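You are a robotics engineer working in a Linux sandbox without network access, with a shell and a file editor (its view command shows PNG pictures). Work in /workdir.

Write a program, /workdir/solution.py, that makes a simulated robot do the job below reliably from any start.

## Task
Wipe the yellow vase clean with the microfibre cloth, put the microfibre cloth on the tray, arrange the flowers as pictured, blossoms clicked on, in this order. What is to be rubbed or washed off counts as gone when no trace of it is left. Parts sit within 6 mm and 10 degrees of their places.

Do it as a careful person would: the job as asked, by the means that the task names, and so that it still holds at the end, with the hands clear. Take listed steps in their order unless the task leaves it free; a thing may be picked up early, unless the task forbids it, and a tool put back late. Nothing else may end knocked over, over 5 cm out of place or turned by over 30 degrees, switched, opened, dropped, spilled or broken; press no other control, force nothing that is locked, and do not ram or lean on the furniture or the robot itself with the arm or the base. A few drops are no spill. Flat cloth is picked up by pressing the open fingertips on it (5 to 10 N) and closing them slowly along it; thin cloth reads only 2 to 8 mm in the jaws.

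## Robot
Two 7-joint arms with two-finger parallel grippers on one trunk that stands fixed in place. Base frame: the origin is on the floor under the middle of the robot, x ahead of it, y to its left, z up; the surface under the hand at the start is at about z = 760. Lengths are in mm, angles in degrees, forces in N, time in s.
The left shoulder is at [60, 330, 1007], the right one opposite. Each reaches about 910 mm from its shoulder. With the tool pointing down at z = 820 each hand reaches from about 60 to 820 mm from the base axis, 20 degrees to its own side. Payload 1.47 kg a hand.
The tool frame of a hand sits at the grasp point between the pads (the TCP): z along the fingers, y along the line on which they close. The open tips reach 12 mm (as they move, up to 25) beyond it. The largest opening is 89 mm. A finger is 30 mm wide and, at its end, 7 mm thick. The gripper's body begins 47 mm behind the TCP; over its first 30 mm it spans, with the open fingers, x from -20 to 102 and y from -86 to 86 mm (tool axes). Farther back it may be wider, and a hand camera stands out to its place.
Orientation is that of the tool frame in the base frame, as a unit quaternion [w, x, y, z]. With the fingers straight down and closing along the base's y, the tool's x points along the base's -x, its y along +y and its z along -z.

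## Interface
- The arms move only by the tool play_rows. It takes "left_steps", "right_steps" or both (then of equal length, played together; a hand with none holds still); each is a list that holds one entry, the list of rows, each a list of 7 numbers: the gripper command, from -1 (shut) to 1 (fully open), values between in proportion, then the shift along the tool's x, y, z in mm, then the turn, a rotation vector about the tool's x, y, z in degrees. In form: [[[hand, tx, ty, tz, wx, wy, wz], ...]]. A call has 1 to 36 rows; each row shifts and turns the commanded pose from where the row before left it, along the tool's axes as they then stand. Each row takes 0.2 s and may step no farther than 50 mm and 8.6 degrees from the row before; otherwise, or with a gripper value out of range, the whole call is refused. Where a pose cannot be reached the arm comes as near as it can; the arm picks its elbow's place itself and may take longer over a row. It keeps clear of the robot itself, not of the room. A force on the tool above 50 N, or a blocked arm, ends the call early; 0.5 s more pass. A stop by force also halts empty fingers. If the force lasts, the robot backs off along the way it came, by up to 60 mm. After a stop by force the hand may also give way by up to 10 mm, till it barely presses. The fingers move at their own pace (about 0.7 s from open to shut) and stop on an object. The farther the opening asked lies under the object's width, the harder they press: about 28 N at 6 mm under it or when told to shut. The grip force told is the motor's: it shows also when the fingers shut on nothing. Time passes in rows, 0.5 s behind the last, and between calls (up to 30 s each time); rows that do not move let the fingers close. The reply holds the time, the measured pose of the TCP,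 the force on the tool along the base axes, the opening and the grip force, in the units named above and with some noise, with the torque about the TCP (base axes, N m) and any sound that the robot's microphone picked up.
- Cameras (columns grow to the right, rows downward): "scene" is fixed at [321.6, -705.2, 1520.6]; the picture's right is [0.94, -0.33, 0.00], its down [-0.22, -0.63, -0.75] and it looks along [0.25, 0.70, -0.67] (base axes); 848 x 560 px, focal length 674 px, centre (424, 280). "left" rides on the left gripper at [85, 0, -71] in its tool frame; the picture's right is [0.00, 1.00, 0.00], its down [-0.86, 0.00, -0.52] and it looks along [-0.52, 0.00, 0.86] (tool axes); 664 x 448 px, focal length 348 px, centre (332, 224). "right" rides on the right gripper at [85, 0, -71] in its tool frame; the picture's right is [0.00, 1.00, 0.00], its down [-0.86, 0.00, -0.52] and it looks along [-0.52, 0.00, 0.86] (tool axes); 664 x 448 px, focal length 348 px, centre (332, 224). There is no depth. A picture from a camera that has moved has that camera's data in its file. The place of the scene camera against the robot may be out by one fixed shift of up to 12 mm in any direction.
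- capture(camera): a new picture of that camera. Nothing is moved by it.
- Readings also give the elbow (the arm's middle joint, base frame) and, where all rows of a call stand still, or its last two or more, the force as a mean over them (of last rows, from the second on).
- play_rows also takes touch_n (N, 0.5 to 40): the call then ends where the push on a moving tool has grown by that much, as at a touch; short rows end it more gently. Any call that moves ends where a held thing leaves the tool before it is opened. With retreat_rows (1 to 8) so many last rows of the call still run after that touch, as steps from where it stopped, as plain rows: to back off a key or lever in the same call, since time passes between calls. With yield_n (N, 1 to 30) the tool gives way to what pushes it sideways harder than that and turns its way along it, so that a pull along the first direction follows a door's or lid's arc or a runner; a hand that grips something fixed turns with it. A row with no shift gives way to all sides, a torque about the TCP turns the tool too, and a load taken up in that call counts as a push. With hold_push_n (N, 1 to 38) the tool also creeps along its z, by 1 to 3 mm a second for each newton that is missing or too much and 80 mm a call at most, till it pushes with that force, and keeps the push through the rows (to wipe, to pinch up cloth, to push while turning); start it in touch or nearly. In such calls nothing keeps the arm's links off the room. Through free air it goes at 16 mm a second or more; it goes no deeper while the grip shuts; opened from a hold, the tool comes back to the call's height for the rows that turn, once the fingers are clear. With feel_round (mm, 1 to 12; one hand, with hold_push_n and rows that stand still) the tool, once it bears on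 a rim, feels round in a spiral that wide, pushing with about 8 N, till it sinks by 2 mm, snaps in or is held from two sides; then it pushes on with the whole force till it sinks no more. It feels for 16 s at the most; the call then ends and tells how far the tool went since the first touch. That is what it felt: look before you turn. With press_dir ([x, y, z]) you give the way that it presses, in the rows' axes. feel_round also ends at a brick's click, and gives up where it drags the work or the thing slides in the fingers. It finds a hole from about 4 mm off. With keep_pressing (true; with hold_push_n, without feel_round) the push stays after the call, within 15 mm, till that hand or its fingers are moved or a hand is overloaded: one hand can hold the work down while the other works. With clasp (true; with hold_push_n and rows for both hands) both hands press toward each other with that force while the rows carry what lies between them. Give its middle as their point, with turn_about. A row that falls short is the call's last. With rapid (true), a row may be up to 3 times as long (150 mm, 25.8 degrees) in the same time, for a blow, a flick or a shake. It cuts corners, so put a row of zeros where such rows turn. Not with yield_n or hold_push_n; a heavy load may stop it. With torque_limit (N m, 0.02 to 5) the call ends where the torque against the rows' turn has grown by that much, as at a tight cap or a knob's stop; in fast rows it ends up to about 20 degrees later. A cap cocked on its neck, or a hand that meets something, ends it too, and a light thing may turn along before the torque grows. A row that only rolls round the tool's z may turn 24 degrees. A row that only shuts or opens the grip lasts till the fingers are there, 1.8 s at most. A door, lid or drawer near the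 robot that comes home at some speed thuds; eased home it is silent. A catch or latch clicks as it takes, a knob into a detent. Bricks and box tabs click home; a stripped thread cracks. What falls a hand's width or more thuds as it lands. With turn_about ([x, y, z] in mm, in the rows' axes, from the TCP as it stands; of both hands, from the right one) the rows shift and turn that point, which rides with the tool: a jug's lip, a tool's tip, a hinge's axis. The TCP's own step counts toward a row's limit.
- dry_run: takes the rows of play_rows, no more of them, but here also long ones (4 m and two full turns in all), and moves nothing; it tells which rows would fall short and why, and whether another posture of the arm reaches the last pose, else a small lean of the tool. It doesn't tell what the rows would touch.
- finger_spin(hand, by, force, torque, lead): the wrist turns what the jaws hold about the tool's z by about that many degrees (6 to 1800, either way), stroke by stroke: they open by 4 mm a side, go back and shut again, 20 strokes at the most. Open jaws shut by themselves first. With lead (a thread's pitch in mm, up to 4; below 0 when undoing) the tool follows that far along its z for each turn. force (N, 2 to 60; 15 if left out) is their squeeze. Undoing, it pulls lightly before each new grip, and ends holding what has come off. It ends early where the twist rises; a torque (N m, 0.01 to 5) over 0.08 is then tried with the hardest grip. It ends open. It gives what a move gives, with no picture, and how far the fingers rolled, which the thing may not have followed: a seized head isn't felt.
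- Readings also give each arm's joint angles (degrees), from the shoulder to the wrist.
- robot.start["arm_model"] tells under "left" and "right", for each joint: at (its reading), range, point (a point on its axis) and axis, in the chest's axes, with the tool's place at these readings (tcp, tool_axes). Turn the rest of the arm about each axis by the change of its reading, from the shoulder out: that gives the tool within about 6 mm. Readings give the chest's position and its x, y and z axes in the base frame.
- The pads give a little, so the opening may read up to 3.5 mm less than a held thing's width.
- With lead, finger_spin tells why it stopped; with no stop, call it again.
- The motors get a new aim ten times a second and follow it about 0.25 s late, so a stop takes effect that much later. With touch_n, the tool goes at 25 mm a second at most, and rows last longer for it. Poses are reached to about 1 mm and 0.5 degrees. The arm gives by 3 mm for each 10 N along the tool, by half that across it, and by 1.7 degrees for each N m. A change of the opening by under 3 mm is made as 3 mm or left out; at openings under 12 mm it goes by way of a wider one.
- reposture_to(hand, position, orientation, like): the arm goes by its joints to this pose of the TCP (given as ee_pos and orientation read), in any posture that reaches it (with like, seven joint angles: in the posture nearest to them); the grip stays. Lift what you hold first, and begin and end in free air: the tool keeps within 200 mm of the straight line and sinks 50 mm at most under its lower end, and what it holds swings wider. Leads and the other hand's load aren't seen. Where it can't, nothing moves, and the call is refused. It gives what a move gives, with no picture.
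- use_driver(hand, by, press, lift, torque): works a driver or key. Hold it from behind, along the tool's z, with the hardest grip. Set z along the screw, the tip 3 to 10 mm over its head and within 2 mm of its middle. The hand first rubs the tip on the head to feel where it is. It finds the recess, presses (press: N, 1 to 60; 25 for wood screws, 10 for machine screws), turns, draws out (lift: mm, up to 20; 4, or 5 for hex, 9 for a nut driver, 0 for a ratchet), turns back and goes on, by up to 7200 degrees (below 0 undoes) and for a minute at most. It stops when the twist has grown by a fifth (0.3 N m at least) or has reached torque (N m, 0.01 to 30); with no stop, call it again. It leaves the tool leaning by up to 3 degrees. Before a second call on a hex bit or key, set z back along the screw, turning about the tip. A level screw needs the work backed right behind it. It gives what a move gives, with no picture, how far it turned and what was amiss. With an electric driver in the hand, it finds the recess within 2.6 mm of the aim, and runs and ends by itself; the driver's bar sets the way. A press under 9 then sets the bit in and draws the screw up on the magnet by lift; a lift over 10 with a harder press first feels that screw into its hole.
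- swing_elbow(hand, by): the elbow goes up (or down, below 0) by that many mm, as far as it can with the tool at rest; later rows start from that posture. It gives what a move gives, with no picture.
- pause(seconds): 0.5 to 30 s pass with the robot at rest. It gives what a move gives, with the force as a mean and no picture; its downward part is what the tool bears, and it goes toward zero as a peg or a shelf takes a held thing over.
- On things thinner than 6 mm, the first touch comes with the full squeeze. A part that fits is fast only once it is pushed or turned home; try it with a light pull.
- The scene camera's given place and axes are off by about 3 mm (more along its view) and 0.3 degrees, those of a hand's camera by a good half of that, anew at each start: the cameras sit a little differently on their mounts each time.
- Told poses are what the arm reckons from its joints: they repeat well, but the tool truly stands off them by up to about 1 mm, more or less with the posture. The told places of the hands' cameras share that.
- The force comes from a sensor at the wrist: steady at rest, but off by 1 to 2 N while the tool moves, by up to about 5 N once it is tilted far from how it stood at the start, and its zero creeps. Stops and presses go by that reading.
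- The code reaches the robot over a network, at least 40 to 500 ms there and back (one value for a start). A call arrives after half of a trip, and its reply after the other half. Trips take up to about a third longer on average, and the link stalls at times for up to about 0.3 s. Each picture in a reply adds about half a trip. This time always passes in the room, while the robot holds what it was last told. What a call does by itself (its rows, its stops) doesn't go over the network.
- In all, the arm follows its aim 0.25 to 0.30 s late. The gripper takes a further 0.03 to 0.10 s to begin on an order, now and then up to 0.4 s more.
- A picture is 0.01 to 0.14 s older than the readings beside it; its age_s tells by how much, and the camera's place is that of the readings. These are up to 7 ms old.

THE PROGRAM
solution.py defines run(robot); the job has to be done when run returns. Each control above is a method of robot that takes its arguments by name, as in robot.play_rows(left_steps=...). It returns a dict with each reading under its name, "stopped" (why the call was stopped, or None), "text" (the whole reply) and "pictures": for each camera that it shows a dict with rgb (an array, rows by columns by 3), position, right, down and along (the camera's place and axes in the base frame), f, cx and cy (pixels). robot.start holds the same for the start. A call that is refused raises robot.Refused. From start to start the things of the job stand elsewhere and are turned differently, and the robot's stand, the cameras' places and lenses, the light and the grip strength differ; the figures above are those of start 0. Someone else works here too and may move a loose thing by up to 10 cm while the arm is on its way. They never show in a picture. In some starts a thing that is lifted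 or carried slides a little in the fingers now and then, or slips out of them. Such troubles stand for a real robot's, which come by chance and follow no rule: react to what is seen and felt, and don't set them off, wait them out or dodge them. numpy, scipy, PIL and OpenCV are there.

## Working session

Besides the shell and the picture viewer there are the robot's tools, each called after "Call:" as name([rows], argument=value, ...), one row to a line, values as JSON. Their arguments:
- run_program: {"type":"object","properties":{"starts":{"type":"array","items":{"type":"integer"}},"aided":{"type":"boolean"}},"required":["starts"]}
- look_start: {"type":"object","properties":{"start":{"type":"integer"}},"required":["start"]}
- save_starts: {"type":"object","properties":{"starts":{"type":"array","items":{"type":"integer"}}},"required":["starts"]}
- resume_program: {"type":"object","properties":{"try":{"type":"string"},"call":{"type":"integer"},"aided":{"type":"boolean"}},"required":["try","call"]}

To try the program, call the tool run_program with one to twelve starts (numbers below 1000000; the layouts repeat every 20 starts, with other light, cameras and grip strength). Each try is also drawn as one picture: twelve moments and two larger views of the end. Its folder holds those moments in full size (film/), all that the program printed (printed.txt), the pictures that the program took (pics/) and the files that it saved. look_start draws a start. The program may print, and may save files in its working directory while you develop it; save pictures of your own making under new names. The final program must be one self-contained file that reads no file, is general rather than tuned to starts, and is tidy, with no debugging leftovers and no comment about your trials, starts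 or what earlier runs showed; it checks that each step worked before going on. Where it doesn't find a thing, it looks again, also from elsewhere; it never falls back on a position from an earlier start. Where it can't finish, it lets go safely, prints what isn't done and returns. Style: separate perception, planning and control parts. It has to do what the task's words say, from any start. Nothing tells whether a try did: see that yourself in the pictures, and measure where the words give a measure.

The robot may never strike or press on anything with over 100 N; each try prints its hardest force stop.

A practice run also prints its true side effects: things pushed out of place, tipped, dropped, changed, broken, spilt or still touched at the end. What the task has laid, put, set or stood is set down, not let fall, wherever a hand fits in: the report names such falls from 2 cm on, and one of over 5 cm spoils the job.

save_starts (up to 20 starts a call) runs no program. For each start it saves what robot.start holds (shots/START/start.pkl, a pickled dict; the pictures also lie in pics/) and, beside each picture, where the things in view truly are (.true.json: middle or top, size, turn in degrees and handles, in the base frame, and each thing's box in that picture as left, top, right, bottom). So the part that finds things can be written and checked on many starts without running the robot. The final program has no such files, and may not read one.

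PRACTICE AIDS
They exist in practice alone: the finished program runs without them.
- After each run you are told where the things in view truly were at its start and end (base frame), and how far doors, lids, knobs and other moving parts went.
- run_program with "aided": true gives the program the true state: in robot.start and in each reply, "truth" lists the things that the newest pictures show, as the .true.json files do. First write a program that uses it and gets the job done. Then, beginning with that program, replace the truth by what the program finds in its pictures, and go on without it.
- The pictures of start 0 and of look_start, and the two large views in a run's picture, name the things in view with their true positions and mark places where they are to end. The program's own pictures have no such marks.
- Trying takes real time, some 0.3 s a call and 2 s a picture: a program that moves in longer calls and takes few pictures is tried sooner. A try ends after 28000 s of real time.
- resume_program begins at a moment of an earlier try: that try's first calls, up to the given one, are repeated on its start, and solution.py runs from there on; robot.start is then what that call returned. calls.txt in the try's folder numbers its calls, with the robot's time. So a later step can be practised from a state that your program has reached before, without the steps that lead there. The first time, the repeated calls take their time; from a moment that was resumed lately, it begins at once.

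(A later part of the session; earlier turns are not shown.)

```bash
cd /workdir; cat src/c_see.py | head -420
```

```text
# =============================================================================
# Perception: pictures, colours and the fitting of shapes
# =============================================================================
def ramp(values, low, high):
    return np.clip((values - low) / (high - low), 0, 1)


def above_neighbours(values, size):
    """The values less the median of so many pixels around."""
    values = values - np.median(values[::8, ::8])
    steps = np.clip(128 + 70 * values, 0, 255).astype(np.uint8)
    return values - (cv2.medianBlur(steps, size) - 127.5) / 70


def colour_map(name, logs):
    """How much each pixel looks like the named colour; a step of 1 is a clear edge.

    Lamps and daylight change the warmth of a surface, but hardly its tint.
    """
    red, blue, light = logs[..., 0] - logs[..., 1], logs[..., 2] - logs[..., 1], logs.mean(2)
    tint, warmth = 0.85 * red + 0.5 * blue, 0.5 * red - 0.85 * blue
    green = ramp(tint, -0.14, -0.5)
    plain = ramp(np.abs(tint + 0.05), 0.3, 0.15) * ramp(light, 3.7, 4.2)

    def above_usual(values):
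        usual = np.median(values[::4, ::4][plain[::4, ::4] > 0.5 * plain.max()])
        return plain * np.maximum(values - usual + 0.7, 0)

    makers = {
        "green": lambda: green,
        "leaf": lambda: green * ramp(warmth, 0.0, 0.14),
        "holder": lambda: green * ramp(warmth, 0.3, 0.15),
        "cloth": lambda: ramp(red, -0.7, -0.9) * ramp(blue, 0.0, -0.1),
        "pink": lambda: ramp(np.minimum(tint, red + 0.7 * blue), 0.06, 0.28),
        "blue": lambda: ramp(blue, 0.2, 0.5),
        "stain": lambda: ramp(above_neighbours(tint + 0.5 * blue, 25), 0.02, 0.2),
        "odd": lambda: ramp(np.abs(above_neighbours(light, 61)), 0.08, 0.3) * ramp(np.abs(tint + 0.05), 0.25, 0.15),
        "gold": lambda: ramp(warmth, 0.25, 0.7) * ramp(red, 0.0, 0.15),
        "light": lambda: 1.5 * light,
        "shade": lambda: 3.5 * light,
        "white": lambda: above_usual(2 * light - 5 * warmth + 12 * tint),
        "yellow": lambda: above_usual(1.5 * light + 2 * warmth - 12 * tint),
        "wood": lambda: above_usual(7 * np.minimum(warmth, 0.4) + 6 * tint + 0.5 * light),
        "pale": lambda: above_usual(1.5 * light - 5 * warmth),
    }
    return makers[name]().astype(np.float32)


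class View:
    """A picture with its camera; what the given convex pieces cover counts as unseen."""

    def __init__(self, picture, pieces):
        self.position, self.focal = np.array(picture["position"], float), float(picture["f"])
        self.axes = unit([picture["right"], picture["down"], picture["along"]])
        lens = np.array([[self.focal, 0, picture["cx"] - 0.5], [0, self.focal, picture["cy"] - 0.5], [0, 0, 1]])
        self.matrix = lens @ np.hstack([self.axes, -self.axes @ self.position[:, None]])
        self.logs = np.log(cv2.GaussianBlur(picture["rgb"].astype(np.float32), (0, 0), 0.7) + 8)
        self.hidden, self.maps, self.masked = np.zeros(self.logs.shape[:2], np.uint8), {}, {}
        for piece in pieces:
            self._hide(piece)

    def _hide(self, points):
        pixels, depths = self.project(points)
        if (depths > 20).sum() > 2:
            cv2.fillConvexPoly(self.hidden, cv2.convexHull(pixels[depths > 20].round().astype(np.int32)), 1)

    def without(self, pieces):
        """The same view with what the convex pieces cover unseen too."""
        view = copy.copy(self)
        view.hidden, view.masked = self.hidden.copy(), {}
        for piece in pieces:
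            view._hide(piece)
        return view

    def within(self, place):
        """The same view for things that are given in the frame of that place."""
        view = copy.copy(self)
        view.position, view.axes = carry(inverse(place), self.position), self.axes @ place[:3, :3]
        view.matrix = self.matrix @ place
        return view

    def project(self, points):
        """Pixels and depths of points."""
        scaled = points @ self.matrix[:, :3].T + self.matrix[:, 3]
        return scaled[..., :2] / np.maximum(scaled[..., 2:], 1), scaled[..., 2]

    def frames(self, points, margin=0.0):
        """Whether the points lie in the picture, or within so many mm of it."""
        pixels, depths = self.project(points)
        half = np.array(self.hidden.shape[::-1]) / 2
        excess = (np.abs(pixels - half) - half).max(-1)
        return (depths > 20) & (excess * depths < margin * self.focal)

    def sample(self, colour, places, points):
        """The colour map at the points of a thing at each of the places; NaN where unseen."""
        if colour not in self.maps:
            self.maps[colour] = colour_map(colour, self.logs)
        if colour not in self.masked:
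            self.masked[colour] = np.where(self.hidden, np.float32("nan"), self.maps[colour])
        matrices = (self.matrix @ places).astype(np.float32)
        across, down, depth = (matrices[:, i, :3] @ points.T.astype(np.float32) + matrices[:, i, 3:]
                               for i in range(3))
        scale = 1 / np.maximum(depth, 1)
        return cv2.remap(self.masked[colour], across * scale, down * scale, cv2.INTER_LINEAR,
                         borderValue=float("nan"))

    def outline(self, place, pieces, covers, width):
        """Points just inside and outside the joint outline of convex pieces, in the thing's frame."""
        hulls, rims = [], []
        for piece in [*pieces, *covers]:
            pixels = self.project(carry(place, piece))[0]
            order = cv2.convexHull(pixels.astype(np.float32), returnPoints=False)[:, 0]
            order = np.append(order, order[0])
            sides = np.diff(pixels[order], axis=0)
            normals = unit(sides[:, ::-1] * (1, -1))
            hulls.append((normals, dot(normals, pixels[order[:-1]])))
            run = np.append(0, np.cumsum(norm(sides)))
            stops = np.arange(0.5, int(np.clip(run[-1] / 3, 6, 70))) * run[-1] / int(np.clip(run[-1] / 3, 6, 70))
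            points = np.stack([np.interp(stops, run, c) for c in piece[order].T], 1)
            rims.append((points, normals[np.searchsorted(run, stops) - 1]))
        inner, outer = [], []
        for own, (points, normals) in enumerate(rims[:len(pieces)]):
            pixels, depths = self.project(carry(place, points))
            free = np.ones(len(points), bool)
            for other, (facing, offsets) in enumerate(hulls):
                if other != own:
                    free &= ((pixels + width * normals) @ facing.T - offsets).max(1) > 0.5 * width
            steps = (normals * (width * depths / self.focal)[:, None]) @ self.axes[:2] @ place[:3, :3]
            inner.append((points - steps)[free])
            outer.append((points + steps)[free])
        return np.vstack([*inner, pieces[0][:1]]), np.vstack([*outer, pieces[0][:1]])


@dataclass
class Cue:
    """Points of a thing that show more of a colour than their partners, or than a half."""
    colour: str
    inner: np.ndarray
    outer: np.ndarray = None
    weight: float = 1.0
    either_way: bool = False


@dataclass
class Look:
    """How a thing shows in pictures: by the outline of its convex pieces and by further cues."""
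    colour: str
    pieces: list
    cues: list = field(default_factory=list)
    covers: list = field(default_factory=list)
    reach: float = 60.0
    edge: float = 0.0  # how much any step in brightness along the outline counts

    def cues_in(self, view, place, width):
        inner, outer = view.outline(place, self.pieces, self.covers, width)
        cues = [Cue(self.colour, inner, outer), Cue("shade", inner, outer, self.edge, True)]
        return [cue for cue in cues + self.cues if cue.weight]


def agreement(views, cues, places, reach=60.0):
    """How well each of the places agrees with the views, up to about 0.7; cues has a list for each view."""
    total, weight = np.zeros(len(places)), np.full(len(places), 1e-6)
    for view, listed in zip(views, cues):
        shown = np.flatnonzero(view.frames(origin(places), reach))
        for cue in listed:
            weight += 0.2 * cue.weight / len(views)
            for part in (shown[i:i + 20000] for i in range(0, len(shown), 20000)):
                steps = view.sample(cue.colour, places[part], cue.inner)
                if cue.outer is None:
                    steps = 2 * steps - 1
                else:
                    steps = steps - view.sample(cue.colour, places[part], cue.outer)
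                if cue.either_way:
                    steps = np.abs(steps) - 0.1
                known = np.isfinite(steps)
                total[part] += cue.weight * np.tanh(1.2 * np.where(known, steps, 0)).mean(1)
                weight[part] += cue.weight * (0.1 + 0.9 * known.mean(1))
    return total / weight


def nudges(changes):
    """Poses for rows of a shift and a rotation vector."""
    return pose(changes[..., :3], Rotation.from_rotvec(changes[..., 3:], degrees=True).as_matrix())


def match(views, look, place):
    """How well the views agree with a thing at that place."""
    return float(agreement(views, [look.cues_in(view, place, 1.5) for view in views], place[None], np.inf)[0])


def fit(views, look, place, spread, pivot=0.0, across=None, stiffness=0.01,
        widths=(4, 3, 2.5, 2, 1.5, 1.5, 1, 1, 1, 1)):
    """The pose near the given one that agrees best with the views, and that agreement.

    spread tells how far the pose may be off: shifts and turns along its own axes (or with y
    toward across), about the point at pivot on its z axis. Widths are the cues' sizes in
    pixels, round by round.
    """
    views = [view for view in views if view.frames(carry(place, pivot * Z), look.reach)]
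    if not views:
        return place, 0.0
    random = np.random.default_rng(0)
    spread = np.array(spread, float)
    sideways = axis_of(place, 0) if across is None else np.cross(across, axis_of(place))
    before = frame(carry(place, pivot * Z), axis_of(place), sideways)
    after = inverse(before) @ place
    mean, scatter = np.zeros(6), np.eye(6)
    for width in widths:
        cues = [look.cues_in(view, before @ nudges(mean * spread) @ after, width) for view in views]
        trials = random.multivariate_normal(mean, scatter, 150) * (spread > 0)
        scores = agreement(views, cues, before @ nudges(trials * spread) @ after, np.inf)
        best = trials[np.argsort(stiffness * dot(trials, trials) - scores)[:15]]
        scatter = 0.3 * scatter + 0.7 * (best - mean).T @ (best - mean) / len(best)
        mean = best.mean(0)
    place = before @ nudges(mean * spread) @ after
    return place, match(views, look, place)


def leading(places, scores, count, apart, points=np.zeros((1, 3))):
    """Indices of the best places whose given points keep apart."""
    order, chosen = np.argsort(-scores)[:4000], []
    spots = carry(places[order], points)
    while len(order) and len(chosen) < count:
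        chosen.append(order[0])
        distances = norm(spots - spots[0]).mean(1)
        order, spots = order[distances > apart], spots[distances > apart]
    return chosen


def search(views, cues, places, count, apart, reach=60.0, **options):
    """The best of many places, by cues that are alike in all views."""
    scores = agreement(views, [cues] * len(views), places, reach)
    return places[leading(places, scores, count, apart, **options)]


# =============================================================================
# Perception: how the things look
# =============================================================================
def rod(radius, low, high):
    return np.vstack([ring(radius, low), ring(radius, high)])


def along(*heights):
    return np.multiply.outer(np.array(heights, float), Z)


def slab(size, low, high):
    return np.stack(grid((-size[0] / 2, size[0] / 2), (-size[1] / 2, size[1] / 2), (low, high)), 1)


def border(corners, width, count=8):
    """Points within and beyond the sides of a flat, upright-cornered outline."""
    share = np.linspace(0.1, 0.9, count)[:, None]
    inner, outer = [], []
    for a, b in zip(corners, np.roll(corners, 1, 0)):
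        out = width * unit((a + b) / 2 - corners.mean(0))
        inner.append(a + share * (b - a) - out)
        outer.append(a + share * (b - a) + out)
    return np.vstack(inner), np.vstack(outer)


def top_corners(size):
    return np.array([(-1, -1, 2), (-1, 1, 2), (1, 1, 2), (1, -1, 2)]) * size / 2


def hole_cue(mouths, radius, weight, depth=0.0):
    """Dark holes in lighter rings."""
    return Cue("light", carry(mouths, ring(radius, 0.0, 8)).reshape(-1, 3),
               carry(mouths, ring(0.3 * radius, -depth, 8)).reshape(-1, 3), weight)


def blossom_look(colour, edge):
    centre = Cue("gold", ring(1.2, 17.7, 8), ring(5.5, 17.7, 8), 0.35)
    return Look(colour, [TUBE, *carry(turn(Z, np.arange(5) * 72.0), PETAL)], [centre], reach=15, edge=edge)


TUBE = rod(6, 0, 17)
STEM = rod(2.25, 0, 52)
BUD = np.vstack([ring(2.5, 93), rod(BUD_WIDTH / 2, 99, BUD_TOP)])
PEG = rod(2.8, BUD_TOP, SPRIG_LENGTH)
LEAVES = np.vstack([ring(2.5, 44), ring(14, 62), ring(18, 80), ring(17, 97)])
SPRIG_BODY = Cue("green", np.vstack([along(5, 15, 25, 35, 45, 55, 65, 75, 85, 102, 108, 114),
                                    ring(5, 64, 4), ring(6, 74, 4)]), weight=0.6)
SPRIG_LOOK = Look("green", [STEM, BUD, PEG], [SPRIG_BODY], [LEAVES])
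BLOSSOM_LOOKS = {"pink": blossom_look("pink", 0.0), "white": blossom_look("white", 0.6)}
HOLDER_LOOK = Look("green", [rod(38, 21, 25), rod(28, 0, 21), *carry(HOLDER_MOUTHS, rod(6.2, -25, 0))],
                   [hole_cue(HOLDER_MOUTHS, 4.8, 1.0, 1.5),
                    Cue("light", ring(28.5, 25, 24), ring(24.5, 25, 24), 0.3)], reach=20)
VASE_LOOK = Look("yellow", [np.vstack([ring(r, h, 32) for r, h in zip(VASE_RADII[i:j], VASE_HEIGHTS[i:j])])
                            for i, j in ((0, 7), (6, 9), (8, 11))], reach=20)
STAND_LOOK = Look("wood", [slab(STAND_SIZE, 0, STAND_SIZE[2])], [hole_cue(pose(STAND_SOCKETS), 7, 0.6)], reach=100)
TRAY_LOOK = Look("pale", [slab(TRAY_SIZE, 0, TRAY_SIZE[2])] + [
    slab(size, 0, TRAY_RIM) + (x, y, 0) for size, x, y in (
        ((4, TRAY_SIZE[1]), -179.5, 0), ((4, TRAY_SIZE[1]), 179.5, 0), ((TRAY_SIZE[0], 4), 0, 133))], reach=150)
LEAFLET_LOOK = Look("pale", [LEAFLET_FACE], reach=200)
BOTTLE_LOOK = Look("blue", [rod(BOTTLE_RADIUS - 3, 8, 130)], reach=40)
PART_LOOKS = {"holder": HOLDER_LOOK, "sprig": SPRIG_LOOK, **BLOSSOM_LOOKS}
# In the hand or in the vase, a sprig stands before the holder's colder green.
RAISED_LOOKS = {**PART_LOOKS, "sprig": Look("leaf", [STEM, BUD, PEG], [replace(SPRIG_BODY, colour="leaf", weight=0.3)],
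                                            [LEAVES], edge=0.5)}
BUD_LOOK = Look("leaf", [BUD, PEG], reach=120, edge=0.8)
FLAT = (1, 1, 0, 0, 0, 1)


# =============================================================================
# Perception: finding the things
# =============================================================================
FAINT, CLEAR, SURE = 0.18, 0.3, 0.45  # agreements: worth a closer look, confirmed, and beyond doubt


def spots(step, around=None, radius=150.0):
    """Points at the table's height, all over the reach of the arms or around a point."""
    if around is None:
        return np.stack(grid(np.arange(120, 1050, step), np.arange(-700, 560, step), [TABLE_Z]), 1)
    span = np.arange(-radius, radius + 1, step)
    return np.stack(grid(span + around[0], span + around[1], [TABLE_Z]), 1)


def turned(points, turns):
    """Every one of the turns at every one of the points."""
    return (pose(points)[:, None] @ turns).reshape(-1, 4, 4)


def coloured(views, colour, points, least):
    """Those of the points that show the colour in most views."""
    return points[agreement(views, [[Cue(colour, np.zeros((1, 3)))]] * len(views), pose(points), 0.0) > least]


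def best_fit(views, look, places, spread, **options):
    """The best fit from several starts, and its agreement."""
    return max((fit(views, look, place, spread, **options) for place in places),
               key=lambda found: found[1], default=(None, 0.0))


def find_flat(views, look, corners, yaws):
    """A board, tray or sheet with the given corners."""
    cue = Cue(look.colour, *border(corners, 18))
    starts = search(views, [cue], turned(spots(22), turn(Z, yaws)), 3, 60, look.reach, points=corners)
    place, score = best_fit(views, look, starts, np.multiply(FLAT, (14, 14, 0, 0, 0, 6)),
                            widths=(12, 10, 8, 6, 5, 4, 3, 2, 2, 1.5), stiffness=0.002)
    return place, score


def find_stand(views):
    place, _ = find_flat(views, STAND_LOOK, top_corners(STAND_SIZE), np.arange(0, 90, 10))
    return best_fit(views, STAND_LOOK, place @ turn(Z, np.arange(4) * 90.0), (6, 6, 0, 0, 0, 2))


def find_tray(views):
    place, _ = find_flat(views, TRAY_LOOK, top_corners(TRAY_SIZE), np.arange(0, 180, 10))
    return best_fit(views, TRAY_LOOK, place @ turn(Z, (0, 180)), (5, 5, 0, 0, 0, 1.5))


def find_leaflet(views):
    return find_flat(views, LEAFLET_LOOK, LEAFLET_FACE, np.arange(-60, 61, 10))


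def find_bottle(views):
    starts = search(views, [Cue("blue", rod(20, 20, 110))], pose(spots(15)), 1, 50)
    return best_fit(views, BOTTLE_LOOK, starts, (12, 12, 0, 0, 0, 0), widths=(8, 6, 4, 3, 2, 2))


def find_cloth(views):
    """The middle of the cloth on the table, and how large it is against the folded one."""
    points = coloured(views, "cloth", spots(5) + 20 * Z, 0.0)
    if len(points) < 10:
        return None, 0.0
    points = points[norm(points - np.median(points, 0)) < 2.2 * CLOTH_RADIUS]
    return points.mean(0) - 20 * Z, len(points) * 25 / (2 * CLOTH_RADIUS) ** 2


def find_vase(views, around=None):
    cues = [Cue("yellow", ring(28, 55, 12), ring(85, 10, 12)), Cue("yellow", ring(15, 95, 12), ring(85, 40, 12))]
    starts = search(views, cues, pose(spots(10, around)), 5, 40, 20.0)
    place, _ = best_fit(views, VASE_LOOK, starts, (12, 12, 0, 0, 0, 0), widths=(10, 8, 6, 4, 3, 2), stiffness=0.002)
    return fit(views, VASE_LOOK, place, (2, 2, 0, 0, 0, 0), widths=(2, 2, 1.5, 1.5, 1.5))


def find_table(views):
    """The table's front right corner, with the top along its x and y."""
    front, side = np.outer(np.arange(30, 800, 30), Y), np.outer(np.arange(20, 330, 20), X)

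    def edges(width):
        return [Cue("light", front + (width + 10) * X, front - width * X),
                Cue("light", side + width * Y, side - width * Y, 0.5)]

    corners = spots(20)
    place = search(views, edges(22), turned(corners[corners[:, 0] < 500], turn(Z, np.arange(-15, 16, 3))), 1, 1, 400)
    dx, dy, yaw = grid(np.arange(-24, 25, 3), np.arange(-24, 25, 3), np.arange(-3, 3.1, 0.5))
    return search(views, edges(5), place @ pose(np.outer(dx, X) + np.outer(dy, Y)) @ turn(Z, yaw), 1, 1, 400)[0]


@dataclass
class Ground:
    """The poses of what stands about on the table."""
    table: np.ndarray
    stand: np.ndarray
    tray: np.ndarray
    leaflet: np.ndarray
    bottle: np.ndarray

    @classmethod
    def find(cls, views):
        found = {"stand": find_stand(views), "tray": find_tray(views),
                 "leaflet": find_leaflet(views), "spray bottle": find_bottle(views)}
        for name, (_, score) in found.items():
            if score < (0.08 if name == "spray bottle" else 0.25):
                raise Trouble(f"the {name} is not seen")
        return cls(find_table(views), *(place for place, _ in found.values()))

    def height(self, points, margin=0.0):
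        """The height of the surface under the points, with the stand and the tray grown by a margin."""
        heights = np.full(np.shape(points)[:-1], TABLE_Z)
        for place, size in ((self.tray, TRAY_SIZE), (self.stand, STAND_SIZE)):
            inside = (np.abs(carry(inverse(place), points))[..., :2] < size[:2] / 2 + margin).all(-1)
            heights = np.where(inside, TABLE_Z + size[2], heights)
        return heights

    def settle(self, part):
        """Lift the part's pose out of the surface that it lies on."""
```

```bash
cd /workdir; sed -n 420,572p src/c_see.py; cat src/d_plan.py
```

```text
        """Lift the part's pose out of the surface that it lies on."""
        points = carry(part.place, np.vstack(PART_LOOKS[part.kind].pieces))
        part.place = shifted(part.place, np.clip((self.height(points, -5) - points[:, 2]).max(), 0, 5) * Z)
        return part

    def open_spots(self, step, around=None, radius=150.0, margin=-15.0):
        """Points on the surfaces where a loose thing may lie; near an edge on both levels."""
        points = spots(step, around, radius)
        by_leaflet = carry(inverse(self.leaflet), points)
        points = points[(carry(inverse(self.table), points)[:, :2].min(1) > margin) & (points[:, 0] < 860)
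                        & ((by_leaflet[:, 0] < LEAFLET_FACE[0, 0] - margin)
                           | (np.abs(by_leaflet[:, 1]) > LEAFLET_FACE[1, 1] + margin))]
        levels = [points * (1, 1, 0) + np.outer(self.height(points, edge), Z) for edge in (-20, 20)]
        return np.unique(np.vstack(levels), axis=0)


def holder_finder(views, kind, points):
    """A search for the holder, upright or leaning, with its underside near one of the points."""
    places = pose(coloured(views, "green", points + 25 * Z, 0.0) - 25 * Z)
    rough = replace(PART_LOOKS[kind], cues=[])
    leans = np.vstack([[np.eye(4)], turn(heading(np.arange(0, 360, 45)), 12)])
    variants = (pose(25 * Z) @ leans[:, None] @ turn(Z, np.arange(0, 90, 10)) @ pose(-25 * Z)).reshape(-1, 4, 4)

    def best(views):
        starts = search(views, [Cue("holder", ring(32, 25), ring(46, 20))], places, 2, 30, 0.0)
        place, _ = best_fit(views, rough, starts, (5, 5, 6, 12, 12, 0), pivot=25, widths=(5, 4, 3, 3, 2, 2))
        if place is None:
            return None, 0.0
        starts = search(views, HOLDER_LOOK.cues, place @ variants, 4, 6, points=origin(HOLDER_MOUTHS))
        return best_fit(views, HOLDER_LOOK, starts, (2, 2, 3, 7, 7, 6), pivot=25)

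    return best


def sprig_finder(views, kind, points):
    """A search for a sprig that stands or lies with its leaves over one of the points."""
    line = along(5, 15, 25, 35, 104, 112)
    cues = [SPRIG_BODY, Cue("green", np.vstack([line, line]), np.vstack([line + 10 * Y, line - 10 * Y]))]
    postures = []
    for height, elevation, step in ((14, 8, 10), (28, 22, 10), (20, -19, 10), (64, 85, 60)):
        ways = frame(np.zeros(3), heading(np.arange(0, 360, step), elevation)) @ pose(-65 * Z)
        places = turned(coloured(views, "green", points + height * Z, 0.0), ways)
        postures.append(places[np.argsort(-agreement(views, [cues] * len(views), places))[:1500]])

    def best(views):
        starts = np.vstack([search(views, cues, places, 2, 15, points=along(0, 118)) for places in postures])
        starts = search(views, cues, starts, 6, 5, points=along(0, 118))
        return best_fit(views, PART_LOOKS[kind], starts, (5, 3, 4, 5, 7, 0), pivot=60)

    return best


def blossom_finder(views, colour, points):
    """A search for a blossom of that colour that stands or lies at one of the points."""
    look = PART_LOOKS[colour]
    upright = turn(Z, np.arange(0, 72, 12))
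    lying = tipped(np.arange(0, 360, 15))
    body = np.vstack([ring(5, 14, 8), ring(10, 18, 8)])
    blobs = [([Cue(colour, body, ring(25, 12)), Cue("gold", ring(1.2, 16, 8), ring(6.5, 16, 8), 0.5)], colour)]
    if colour == "white":  # seen from its shaded side, it is darker than the table
        blobs.append(([Cue("odd", body, ring(28, 12))], "odd"))
    blobs = [(cues, pose(coloured(views, name, points + 15 * Z, -0.1) - 15 * Z)) for cues, name in blobs]
    shape = [Cue(colour, np.vstack([ring(3, 3, 6), ring(3, 9, 6)]), np.vstack([ring(13, 3, 6), ring(9, -7, 6)])),
             Cue(colour, ring(13.5, 21.5, 15), ring(21, 24, 15)), *look.cues]

    def best(views):
        found = []
        seeds = [origin(search(views, cues, places, 3 if colour == "pink" else 12, 15, 0.0)) for cues, places in blobs]
        for middle in (seed for rank in itertools.zip_longest(*seeds) for seed in rank if seed is not None):
            near = points[norm(points - middle) < 13]
            for ways, tries, spread in ((upright, 1, (2.5, 2.5, 2, 3, 3, 14)), (lying, 2, (2, 3, 3, 8, 4, 16))):
                starts = search(views, shape, turned(near, ways), tries, 7, 0.0, points=along(0, 22))
                found.append(best_fit(views, look, starts, spread, pivot=15))
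            if max(score for _, score in found) > SURE:
                break
        return max(found, key=lambda pair: pair[1], default=(None, 0.0))

    return best


def part_pieces(parts):
    """Convex pieces that cover the parts with a little to spare."""
    return [carry(part.place, piece + 2 * unit(piece - piece.mean(0)) + 2 * unit(piece * (1, 1, 0)))
            for part in parts for piece in (*PART_LOOKS[part.kind].pieces, *PART_LOOKS[part.kind].covers)]


def blanked(views, pieces):
    return [view.without(pieces) for view in views]


def find_parts(views, kind, points, count):
    """Up to so many parts of a kind, the clearest first; each is blanked out before the next is looked for."""
    best = {"holder": holder_finder, "sprig": sprig_finder}.get(kind, blossom_finder)(views, kind, points)
    found = []
    for _ in range(count):
        part = Part(kind, *best(views))
        if part.score < FAINT:
            break
        if kind == "sprig" or all(norm(part.middle() - other.middle()) > 20 for other in found):
            found.append(part)
        views = blanked(views, part_pieces([part]))
    return found


def refit_part(views, part, size=1.0):
    """The part as the views show it near its pose."""
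    spread = {"holder": (3, 3, 3, 4, 4, 5), "sprig": (3, 3, 3, 4, 4, 0)}.get(part.kind, (2.5, 2.5, 2.5, 4, 4, 8))
    return Part(part.kind, *fit(views, PART_LOOKS[part.kind], part.place, np.multiply(spread, size),
                                PART_MIDDLES[part.kind]))


@dataclass
class Mark:
    """A mark on the vase's wall: its middle and its half sizes, as azimuth and height."""
    azimuth: float
    height: float
    sweep: float
    rise: float


def covered(seen, mark):
    """Whether the azimuths that are seen take in the whole mark."""
    wanted = mark.azimuth + np.linspace(-1, 1, 5)[:, None] * (mark.sweep + 10)
    return bool((np.abs(wrap(seen - wanted)).min(1, initial=180) < 2).all())


def find_mark(views, vase, least, within=None):
    """The largest mark of at least so many mm2 on the vase, or None; and the azimuths that are seen well."""
    azimuths, heights = grid(np.arange(0, 360, 1.5), np.arange(24, 126, 1.5))
    points = origin(vase) + vase_radius(heights)[:, None] * heading(azimuths) + np.outer(heights, Z)
    slope = np.degrees(np.arctan((vase_radius(heights - 6) - vase_radius(heights + 6)) / 12))
    stain, best = np.zeros(len(points)), np.full(len(points), 0.3)
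    for view in views:
        sight = view.position - points
        at_rim = points - origin(vase) + sight * ((VASE_HEIGHTS[-1] - heights) / sight[:, 2])[:, None]
        facing = dot(unit(sight), heading(azimuths, slope)) * (norm(at_rim[:, :2]) > VASE_RADII[-1] + 5)
        values = view.sample("stain", pose()[None], points)[0]
        better = (facing > best) & np.isfinite(values)
        stain[better], best[better] = values[better], facing[better]
    seen = (best > 0.3)[(heights > 55) & (heights < 100)].reshape(240, -1).mean(1) > 0.7
    if within:
        stain *= np.abs(wrap(azimuths - within.azimuth)) < within.sweep + 15
    marked = (stain > 0.5).reshape(240, -1)
    centre = 1.5 * ndimage.uniform_filter1d(marked.sum(1, float), 25, mode="wrap").argmax()
    offsets = wrap(azimuths - centre)
    chosen = marked.ravel() & (np.abs(offsets) < 35)
    if 1.8 * chosen.sum() < least:
        return None, 1.5 * np.flatnonzero(seen)
    (left, right), (low, high) = (np.percentile(values[chosen], (2, 98)) for values in (offsets, heights))
    mark = Mark(centre + (left + right) / 2, (low + high) / 2, (right - left) / 2, (high - low) / 2)
    return mark, 1.5 * np.flatnonzero(seen)


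# =============================================================================
# Planning: kinematics, clearance and paths
# =============================================================================
class Kinematics:
    """Forward and inverse kinematics of one arm, for many poses at once."""

    LEVER = 300.0  # weighs turns against shifts

    def __init__(self, start, side):
        model, chest = start["arm_model"][side], np.array(start["chest position"], float)
        self.rest = np.array(model["at"], float)
        self.limits = np.array(model["range"], float) + (6, -6)
        self.limits[3] = (20, 166)
        self.points = np.array(model["point"], float) + chest
        self.axes = unit(model["axis"])
        tool_axes = Rotation.from_matrix(np.array(model["tool_axes"], float).T).as_matrix()
        self.tool = pose(np.array(model["tcp"], float) + chest, tool_axes)
        self.skew = np.array([np.cross(np.eye(3), a) for a in self.axes])

    def forward(self, joints):
        """Tool poses, and a point on each joint's axis with that axis."""
        angles = np.radians(np.atleast_2d(joints) - self.rest)[..., None, None]
        count = len(angles)
        rotation, shift = np.tile(np.eye(3), (count, 1, 1)), np.zeros((count, 3))
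        points, axes = np.empty((count, 7, 3)), np.empty((count, 7, 3))
        for i, skew in enumerate(self.skew):
            points[:, i], axes[:, i] = rotation @ self.points[i] + shift, rotation @ self.axes[i]
            rotation = rotation @ (np.eye(3) + np.sin(angles[:, i]) * skew
                                   + (1 - np.cos(angles[:, i])) * (skew @ skew))
            shift = points[:, i] - rotation @ self.points[i]
        return pose(shift, rotation) @ self.tool, points, axes

    def _error(self, joints, goals):
        tool, points, axes = self.forward(joints)
        r = goals[..., :3, :3] @ tool[:, :3, :3].transpose(0, 2, 1)
        sine = (r[:, (2, 0, 1), (1, 2, 0)] - r[:, (1, 2, 0), (2, 0, 1)]) / 2
        angle = np.arctan2(norm(sine), (np.trace(r, axis1=1, axis2=2) - 1) / 2)
        error = np.hstack([(origin(goals) - origin(tool)) / self.LEVER, unit(sine) * angle[:, None]])
        levers = np.cross(axes, origin(tool)[:, None] - points) / self.LEVER
        return error, np.concatenate([levers, axes], 2).transpose(0, 2, 1)

    def follow(self, joints, goals, rounds=5, relax=0):
        """Joint angles near the given ones that reach the goals, and whether they do.

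        During the first `relax` rounds the elbow and wrist also drift to an easy posture.
        """
        joints = np.array(np.atleast_2d(joints), float)
        for i in range(rounds):
            error, jacobian = self._error(joints, goals)
            wish = np.radians(joints) * (0, 0, -0.4, 0, -0.2, 0, 0) * (i < relax)
            square = jacobian @ jacobian.transpose(0, 2, 1) + 4e-4 * np.eye(6)
            rest = error[..., None] - jacobian @ wish[..., None]
            step = np.degrees((jacobian.transpose(0, 2, 1) @ np.linalg.solve(square, rest))[..., 0] + wish)
            joints += step * np.minimum(1, 30 / np.maximum(np.abs(step).max(1), 1e-9))[:, None]
            if relax:
                joints[:, 6] = wrap(joints[:, 6])
            joints[:, :6] = np.clip(joints[:, :6], self.limits[:6, 0], self.limits[:6, 1])
        reached = norm(self._error(joints, goals)[0]) * self.LEVER < 1.0
        return joints, reached & (np.abs(joints[:, 6]) < self.limits[6, 1])

    def solve(self, goals):
        """Elbow-up joint angles for the goals, and whether they reach them."""
        wrist = carry(goals, -250.0 * Z) - self.points[0]
        joints = np.tile([0.0, -5.0, 0.0, 110.0, 0.0, 65.0, 0.0], (len(goals), 1))
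        joints[:, 0] = azimuth_of(wrist) * np.sign(self.axes[0, 2])
        tool, _, axes = self.forward(joints)
        x_now, x_goal = axis_of(tool, 0), axis_of(goals, 0)
        joints[:, 6] = np.degrees(np.arctan2(dot(np.cross(x_now, x_goal), axes[:, 6]), dot(x_now, x_goal)))
        return self.follow(joints, goals, rounds=18, relax=12)

    def strain(self, joints):
        """How awkward the postures are: 0 is easy, 1 is near some limit."""
        size = np.abs(joints)
        terms = [(size[:, 2] / 70) ** 2, (size[:, 4] / 110) ** 2, (size[:, 6] / 170) ** 8,
                 np.clip((55 - joints[:, 3]) / 35, 0, 1) ** 2, np.clip((joints[:, 3] - 150) / 16, 0, 1) ** 2,
                 np.clip(1 - size[:, 5] / 20, 0, 1) * (0.2 + size[:, 4] / 60)]
        return np.sum(terms, axis=0)

    def balls(self, joints, hand):
        """Centres and radii of balls that fill the hand (given in the tool frame) and the arm."""
        tool, points, axes = self.forward(joints)
        shoulder, elbow, wrist = points[:, 0], points[:, 3], points[:, 4]
        forearm = axes[:, 4] * np.sign(dot(axes[:, 4], elbow - wrist))[:, None]
        links = [wrist + d * forearm for d in (0, 70, 140, 210, 280)]
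        links += [elbow + share * (shoulder - elbow) for share in (0, 0.33, 0.66, 1)]
        radii = (72, 62, 62, 62, 66, 95, 85, 85, 105)
        centres = np.concatenate([carry(tool, hand[:, :3]), np.stack(links, 1)], 1)
        return centres, np.concatenate([hand[:, 3], radii])


class Obstacles:
    """The table top with rods (two ends, radius) and boxes (pose, half sizes) on it."""

    def __init__(self, rods=(), boxes=(), floor=TABLE_Z):
        self.rods, self.boxes, self.floor = list(rods), list(boxes), floor

    def __add__(self, other):
        return Obstacles(self.rods + other.rods, self.boxes + other.boxes, max(self.floor, other.floor))

    def near(self, point, radius):
        """Those of the obstacles that come so near to the point."""
        rods = [(a, b, r) for a, b, r in self.rods if norm(point - (a + b) / 2) < radius + r + norm(b - a) / 2]
        boxes = [box for box in self.boxes if Obstacles(boxes=[box], floor=0.0).distance(point) < radius]
        return Obstacles(rods, boxes, self.floor)

    def distance(self, points):
        """Distance of each point from the nearest surface."""
        flat = points.reshape(-1, 3).astype(np.float32)
        least = flat[:, 2] - self.floor
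        if self.rods:
            starts, ends, radii = (np.array(v, np.float32) for v in zip(*self.rods))
            spans = ends - starts
            lengths = np.maximum(dot(spans, spans), 1e-6)
            centre = flat.mean(0)
            starts = starts - centre
            for i in range(0, len(flat), 8000):
                part = flat[i:i + 8000] - centre
                along = part @ spans.T - dot(starts, spans)
                share = np.clip(along / lengths, 0, 1)
                square = (dot(part, part)[:, None] - 2 * part @ starts.T + dot(starts, starts)
                          - share * (2 * along - share * lengths))
                gaps = np.sqrt(np.maximum(square, 0)) - radii
                least[i:i + 8000] = np.minimum(least[i:i + 8000], gaps.min(1))
        for place, half in self.boxes:
            excess = np.abs(carry(inverse(place), flat)) - half
            least = np.minimum(least, norm(np.maximum(excess, 0)) + np.minimum(excess.max(1), 0))
        return least.reshape(points.shape[:-1])

    def clearance(self, centres, radii):
        """The least gap around each set of balls."""
        return (self.distance(centres) - radii).min(-1)


def ball_obstacles(centres, radii):
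    return Obstacles([(c, c, r) for c, r in zip(centres, radii)])


@dataclass
class Reach:
    """What one arm can do among the obstacles, with the hand as it is (balls in the tool frame)."""
    kinematics: Kinematics
    hand: np.ndarray
    obstacles: Obstacles

    def hand_gap(self, tools):
        return self.obstacles.clearance(carry(tools, self.hand[:, :3]), self.hand[:, 3])

    def gap(self, joints):
        return self.obstacles.clearance(*self.kinematics.balls(joints, self.hand))

    def rate(self, stages, least_gap, joints=None):
        """Judge candidates that pass through the stacks of tool poses in turn.

        Returns the joint angles at the first stage and the worst strain on the way,
        which is infinite where a candidate does not work.
        """
        first, strain = np.zeros((len(stages[0]), 7)), np.full(len(stages[0]), np.inf)
        alive = np.arange(len(strain))
        for stage in reversed(stages):
            if len(alive):
                alive = alive[self.hand_gap(stage[alive]) >= least_gap]
        if not len(alive):
            return first, strain
        if joints is None:
            joints, good = self.kinematics.solve(stages[0][alive])
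        else:
            joints, good = self.kinematics.follow(np.tile(joints, (len(alive), 1)), stages[0][alive], 8)
        first[alive], worst = joints, self.kinematics.strain(joints)
        for stage in stages[1:]:
            before = joints
            joints, reached = self.kinematics.follow(joints, stage[alive])
            good &= reached & (np.abs(joints - before).max(1) < 35)
            worst = np.maximum(worst, self.kinematics.strain(joints))
        if good.any():
            good[good] = np.minimum(self.gap(joints[good]), self.gap(first[alive[good]])) >= least_gap - 0.2
        strain[alive[good]] = worst[good]
        return first, strain

    def _waypoints(self, start, goal):
        """Postures above and around the two ends, and high ones between them."""
        nodes = []
        for joints in (start, goal):
            tool = self.kinematics.forward(joints)[0][0]
            inward = unit((self.kinematics.points[0] - origin(tool)) * (1, 1, 0))
            up, back, side = grid((0, 60, 130, 220, 320), (-80, 0, 80, 170), (-120, 0, 120))
            offsets = up[:, None] * Z + back[:, None] * inward + side[:, None] * np.cross(Z, inward)
            tools = np.vstack([shifted(tool, offsets), backed(tool, np.array([40.0, 90.0, 150.0]))])
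            found, good = self.kinematics.follow(np.tile(joints, (len(tools), 1)), tools, 8)
            nodes += list(found[good])
        for joints in np.linspace(start, goal, 4):
            nodes += [(joints[0], shoulder, 0, elbow, 0, wrist, joints[6])
                      for shoulder, elbow, wrist in ((-30, 120, 90), (-15, 95, 100), (0, 70, 95), (-15, 110, 55))]
        return np.array(nodes)

    def path(self, start, goal, margin):
        """Joint angles to pass through from start to goal, keeping the margin where the ends allow."""
        ends, weights = np.array([start, goal]), np.array([1, 1, 1, 0.8, 0.5, 0.5, 0.3])
        end_tools, end_gaps = self.kinematics.forward(ends)[0], self.gap(ends)

        def snag(a, b):
            """The posture between the two that lacks the most room, or None."""
            way = np.linspace(a, b, int(np.abs(a - b) @ weights / 2.5) + 3)
            for joints in (way[::5], way):
                away = norm(origin(self.kinematics.forward(joints)[0])[:, None] - origin(end_tools))
                need = np.minimum(margin, (end_gaps - 3 + np.maximum(0.15, 0.15 - end_gaps / 40) * away).min(1))
                lack = need - self.gap(joints)
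                if lack.max() > 0:
                    return joints[lack.argmax()]
            return None

        if snag(start, goal) is None:
            return [goal]
        nodes = self._waypoints(start, goal)
        nodes = np.vstack([ends, nodes[self.gap(nodes) >= margin]])
        spans = (nodes - nodes[:, None]) * weights
        lengths, checked = norm(spans) + 15, np.zeros(spans.shape[:2], bool)
        for _ in range(500):
            distance, before = csgraph.dijkstra(lengths, indices=0, return_predecessors=True)
            if not np.isfinite(distance[1]):
                break
            route = [1]
            while route[0]:
                route.insert(0, before[route[0]])
            for a, b in zip(route, route[1:]):
                blocked = None if checked[a, b] else snag(nodes[a], nodes[b])
                checked[a, b] = True
                if blocked is not None:  # steps that pass near the snag become dearer too
                    to_snag = ((blocked - nodes) * weights)[:, None]
                    share = np.clip(dot(to_snag, spans) / (dot(spans, spans) + 1e-9), 0, 1)
                    lengths[(norm(to_snag - share[..., None] * spans) < 10) & ~checked] += 30
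                    lengths[a, b] = 0
                    break
            else:
                return list(nodes[route[1:]])
        raise Trouble("no clear path")
```

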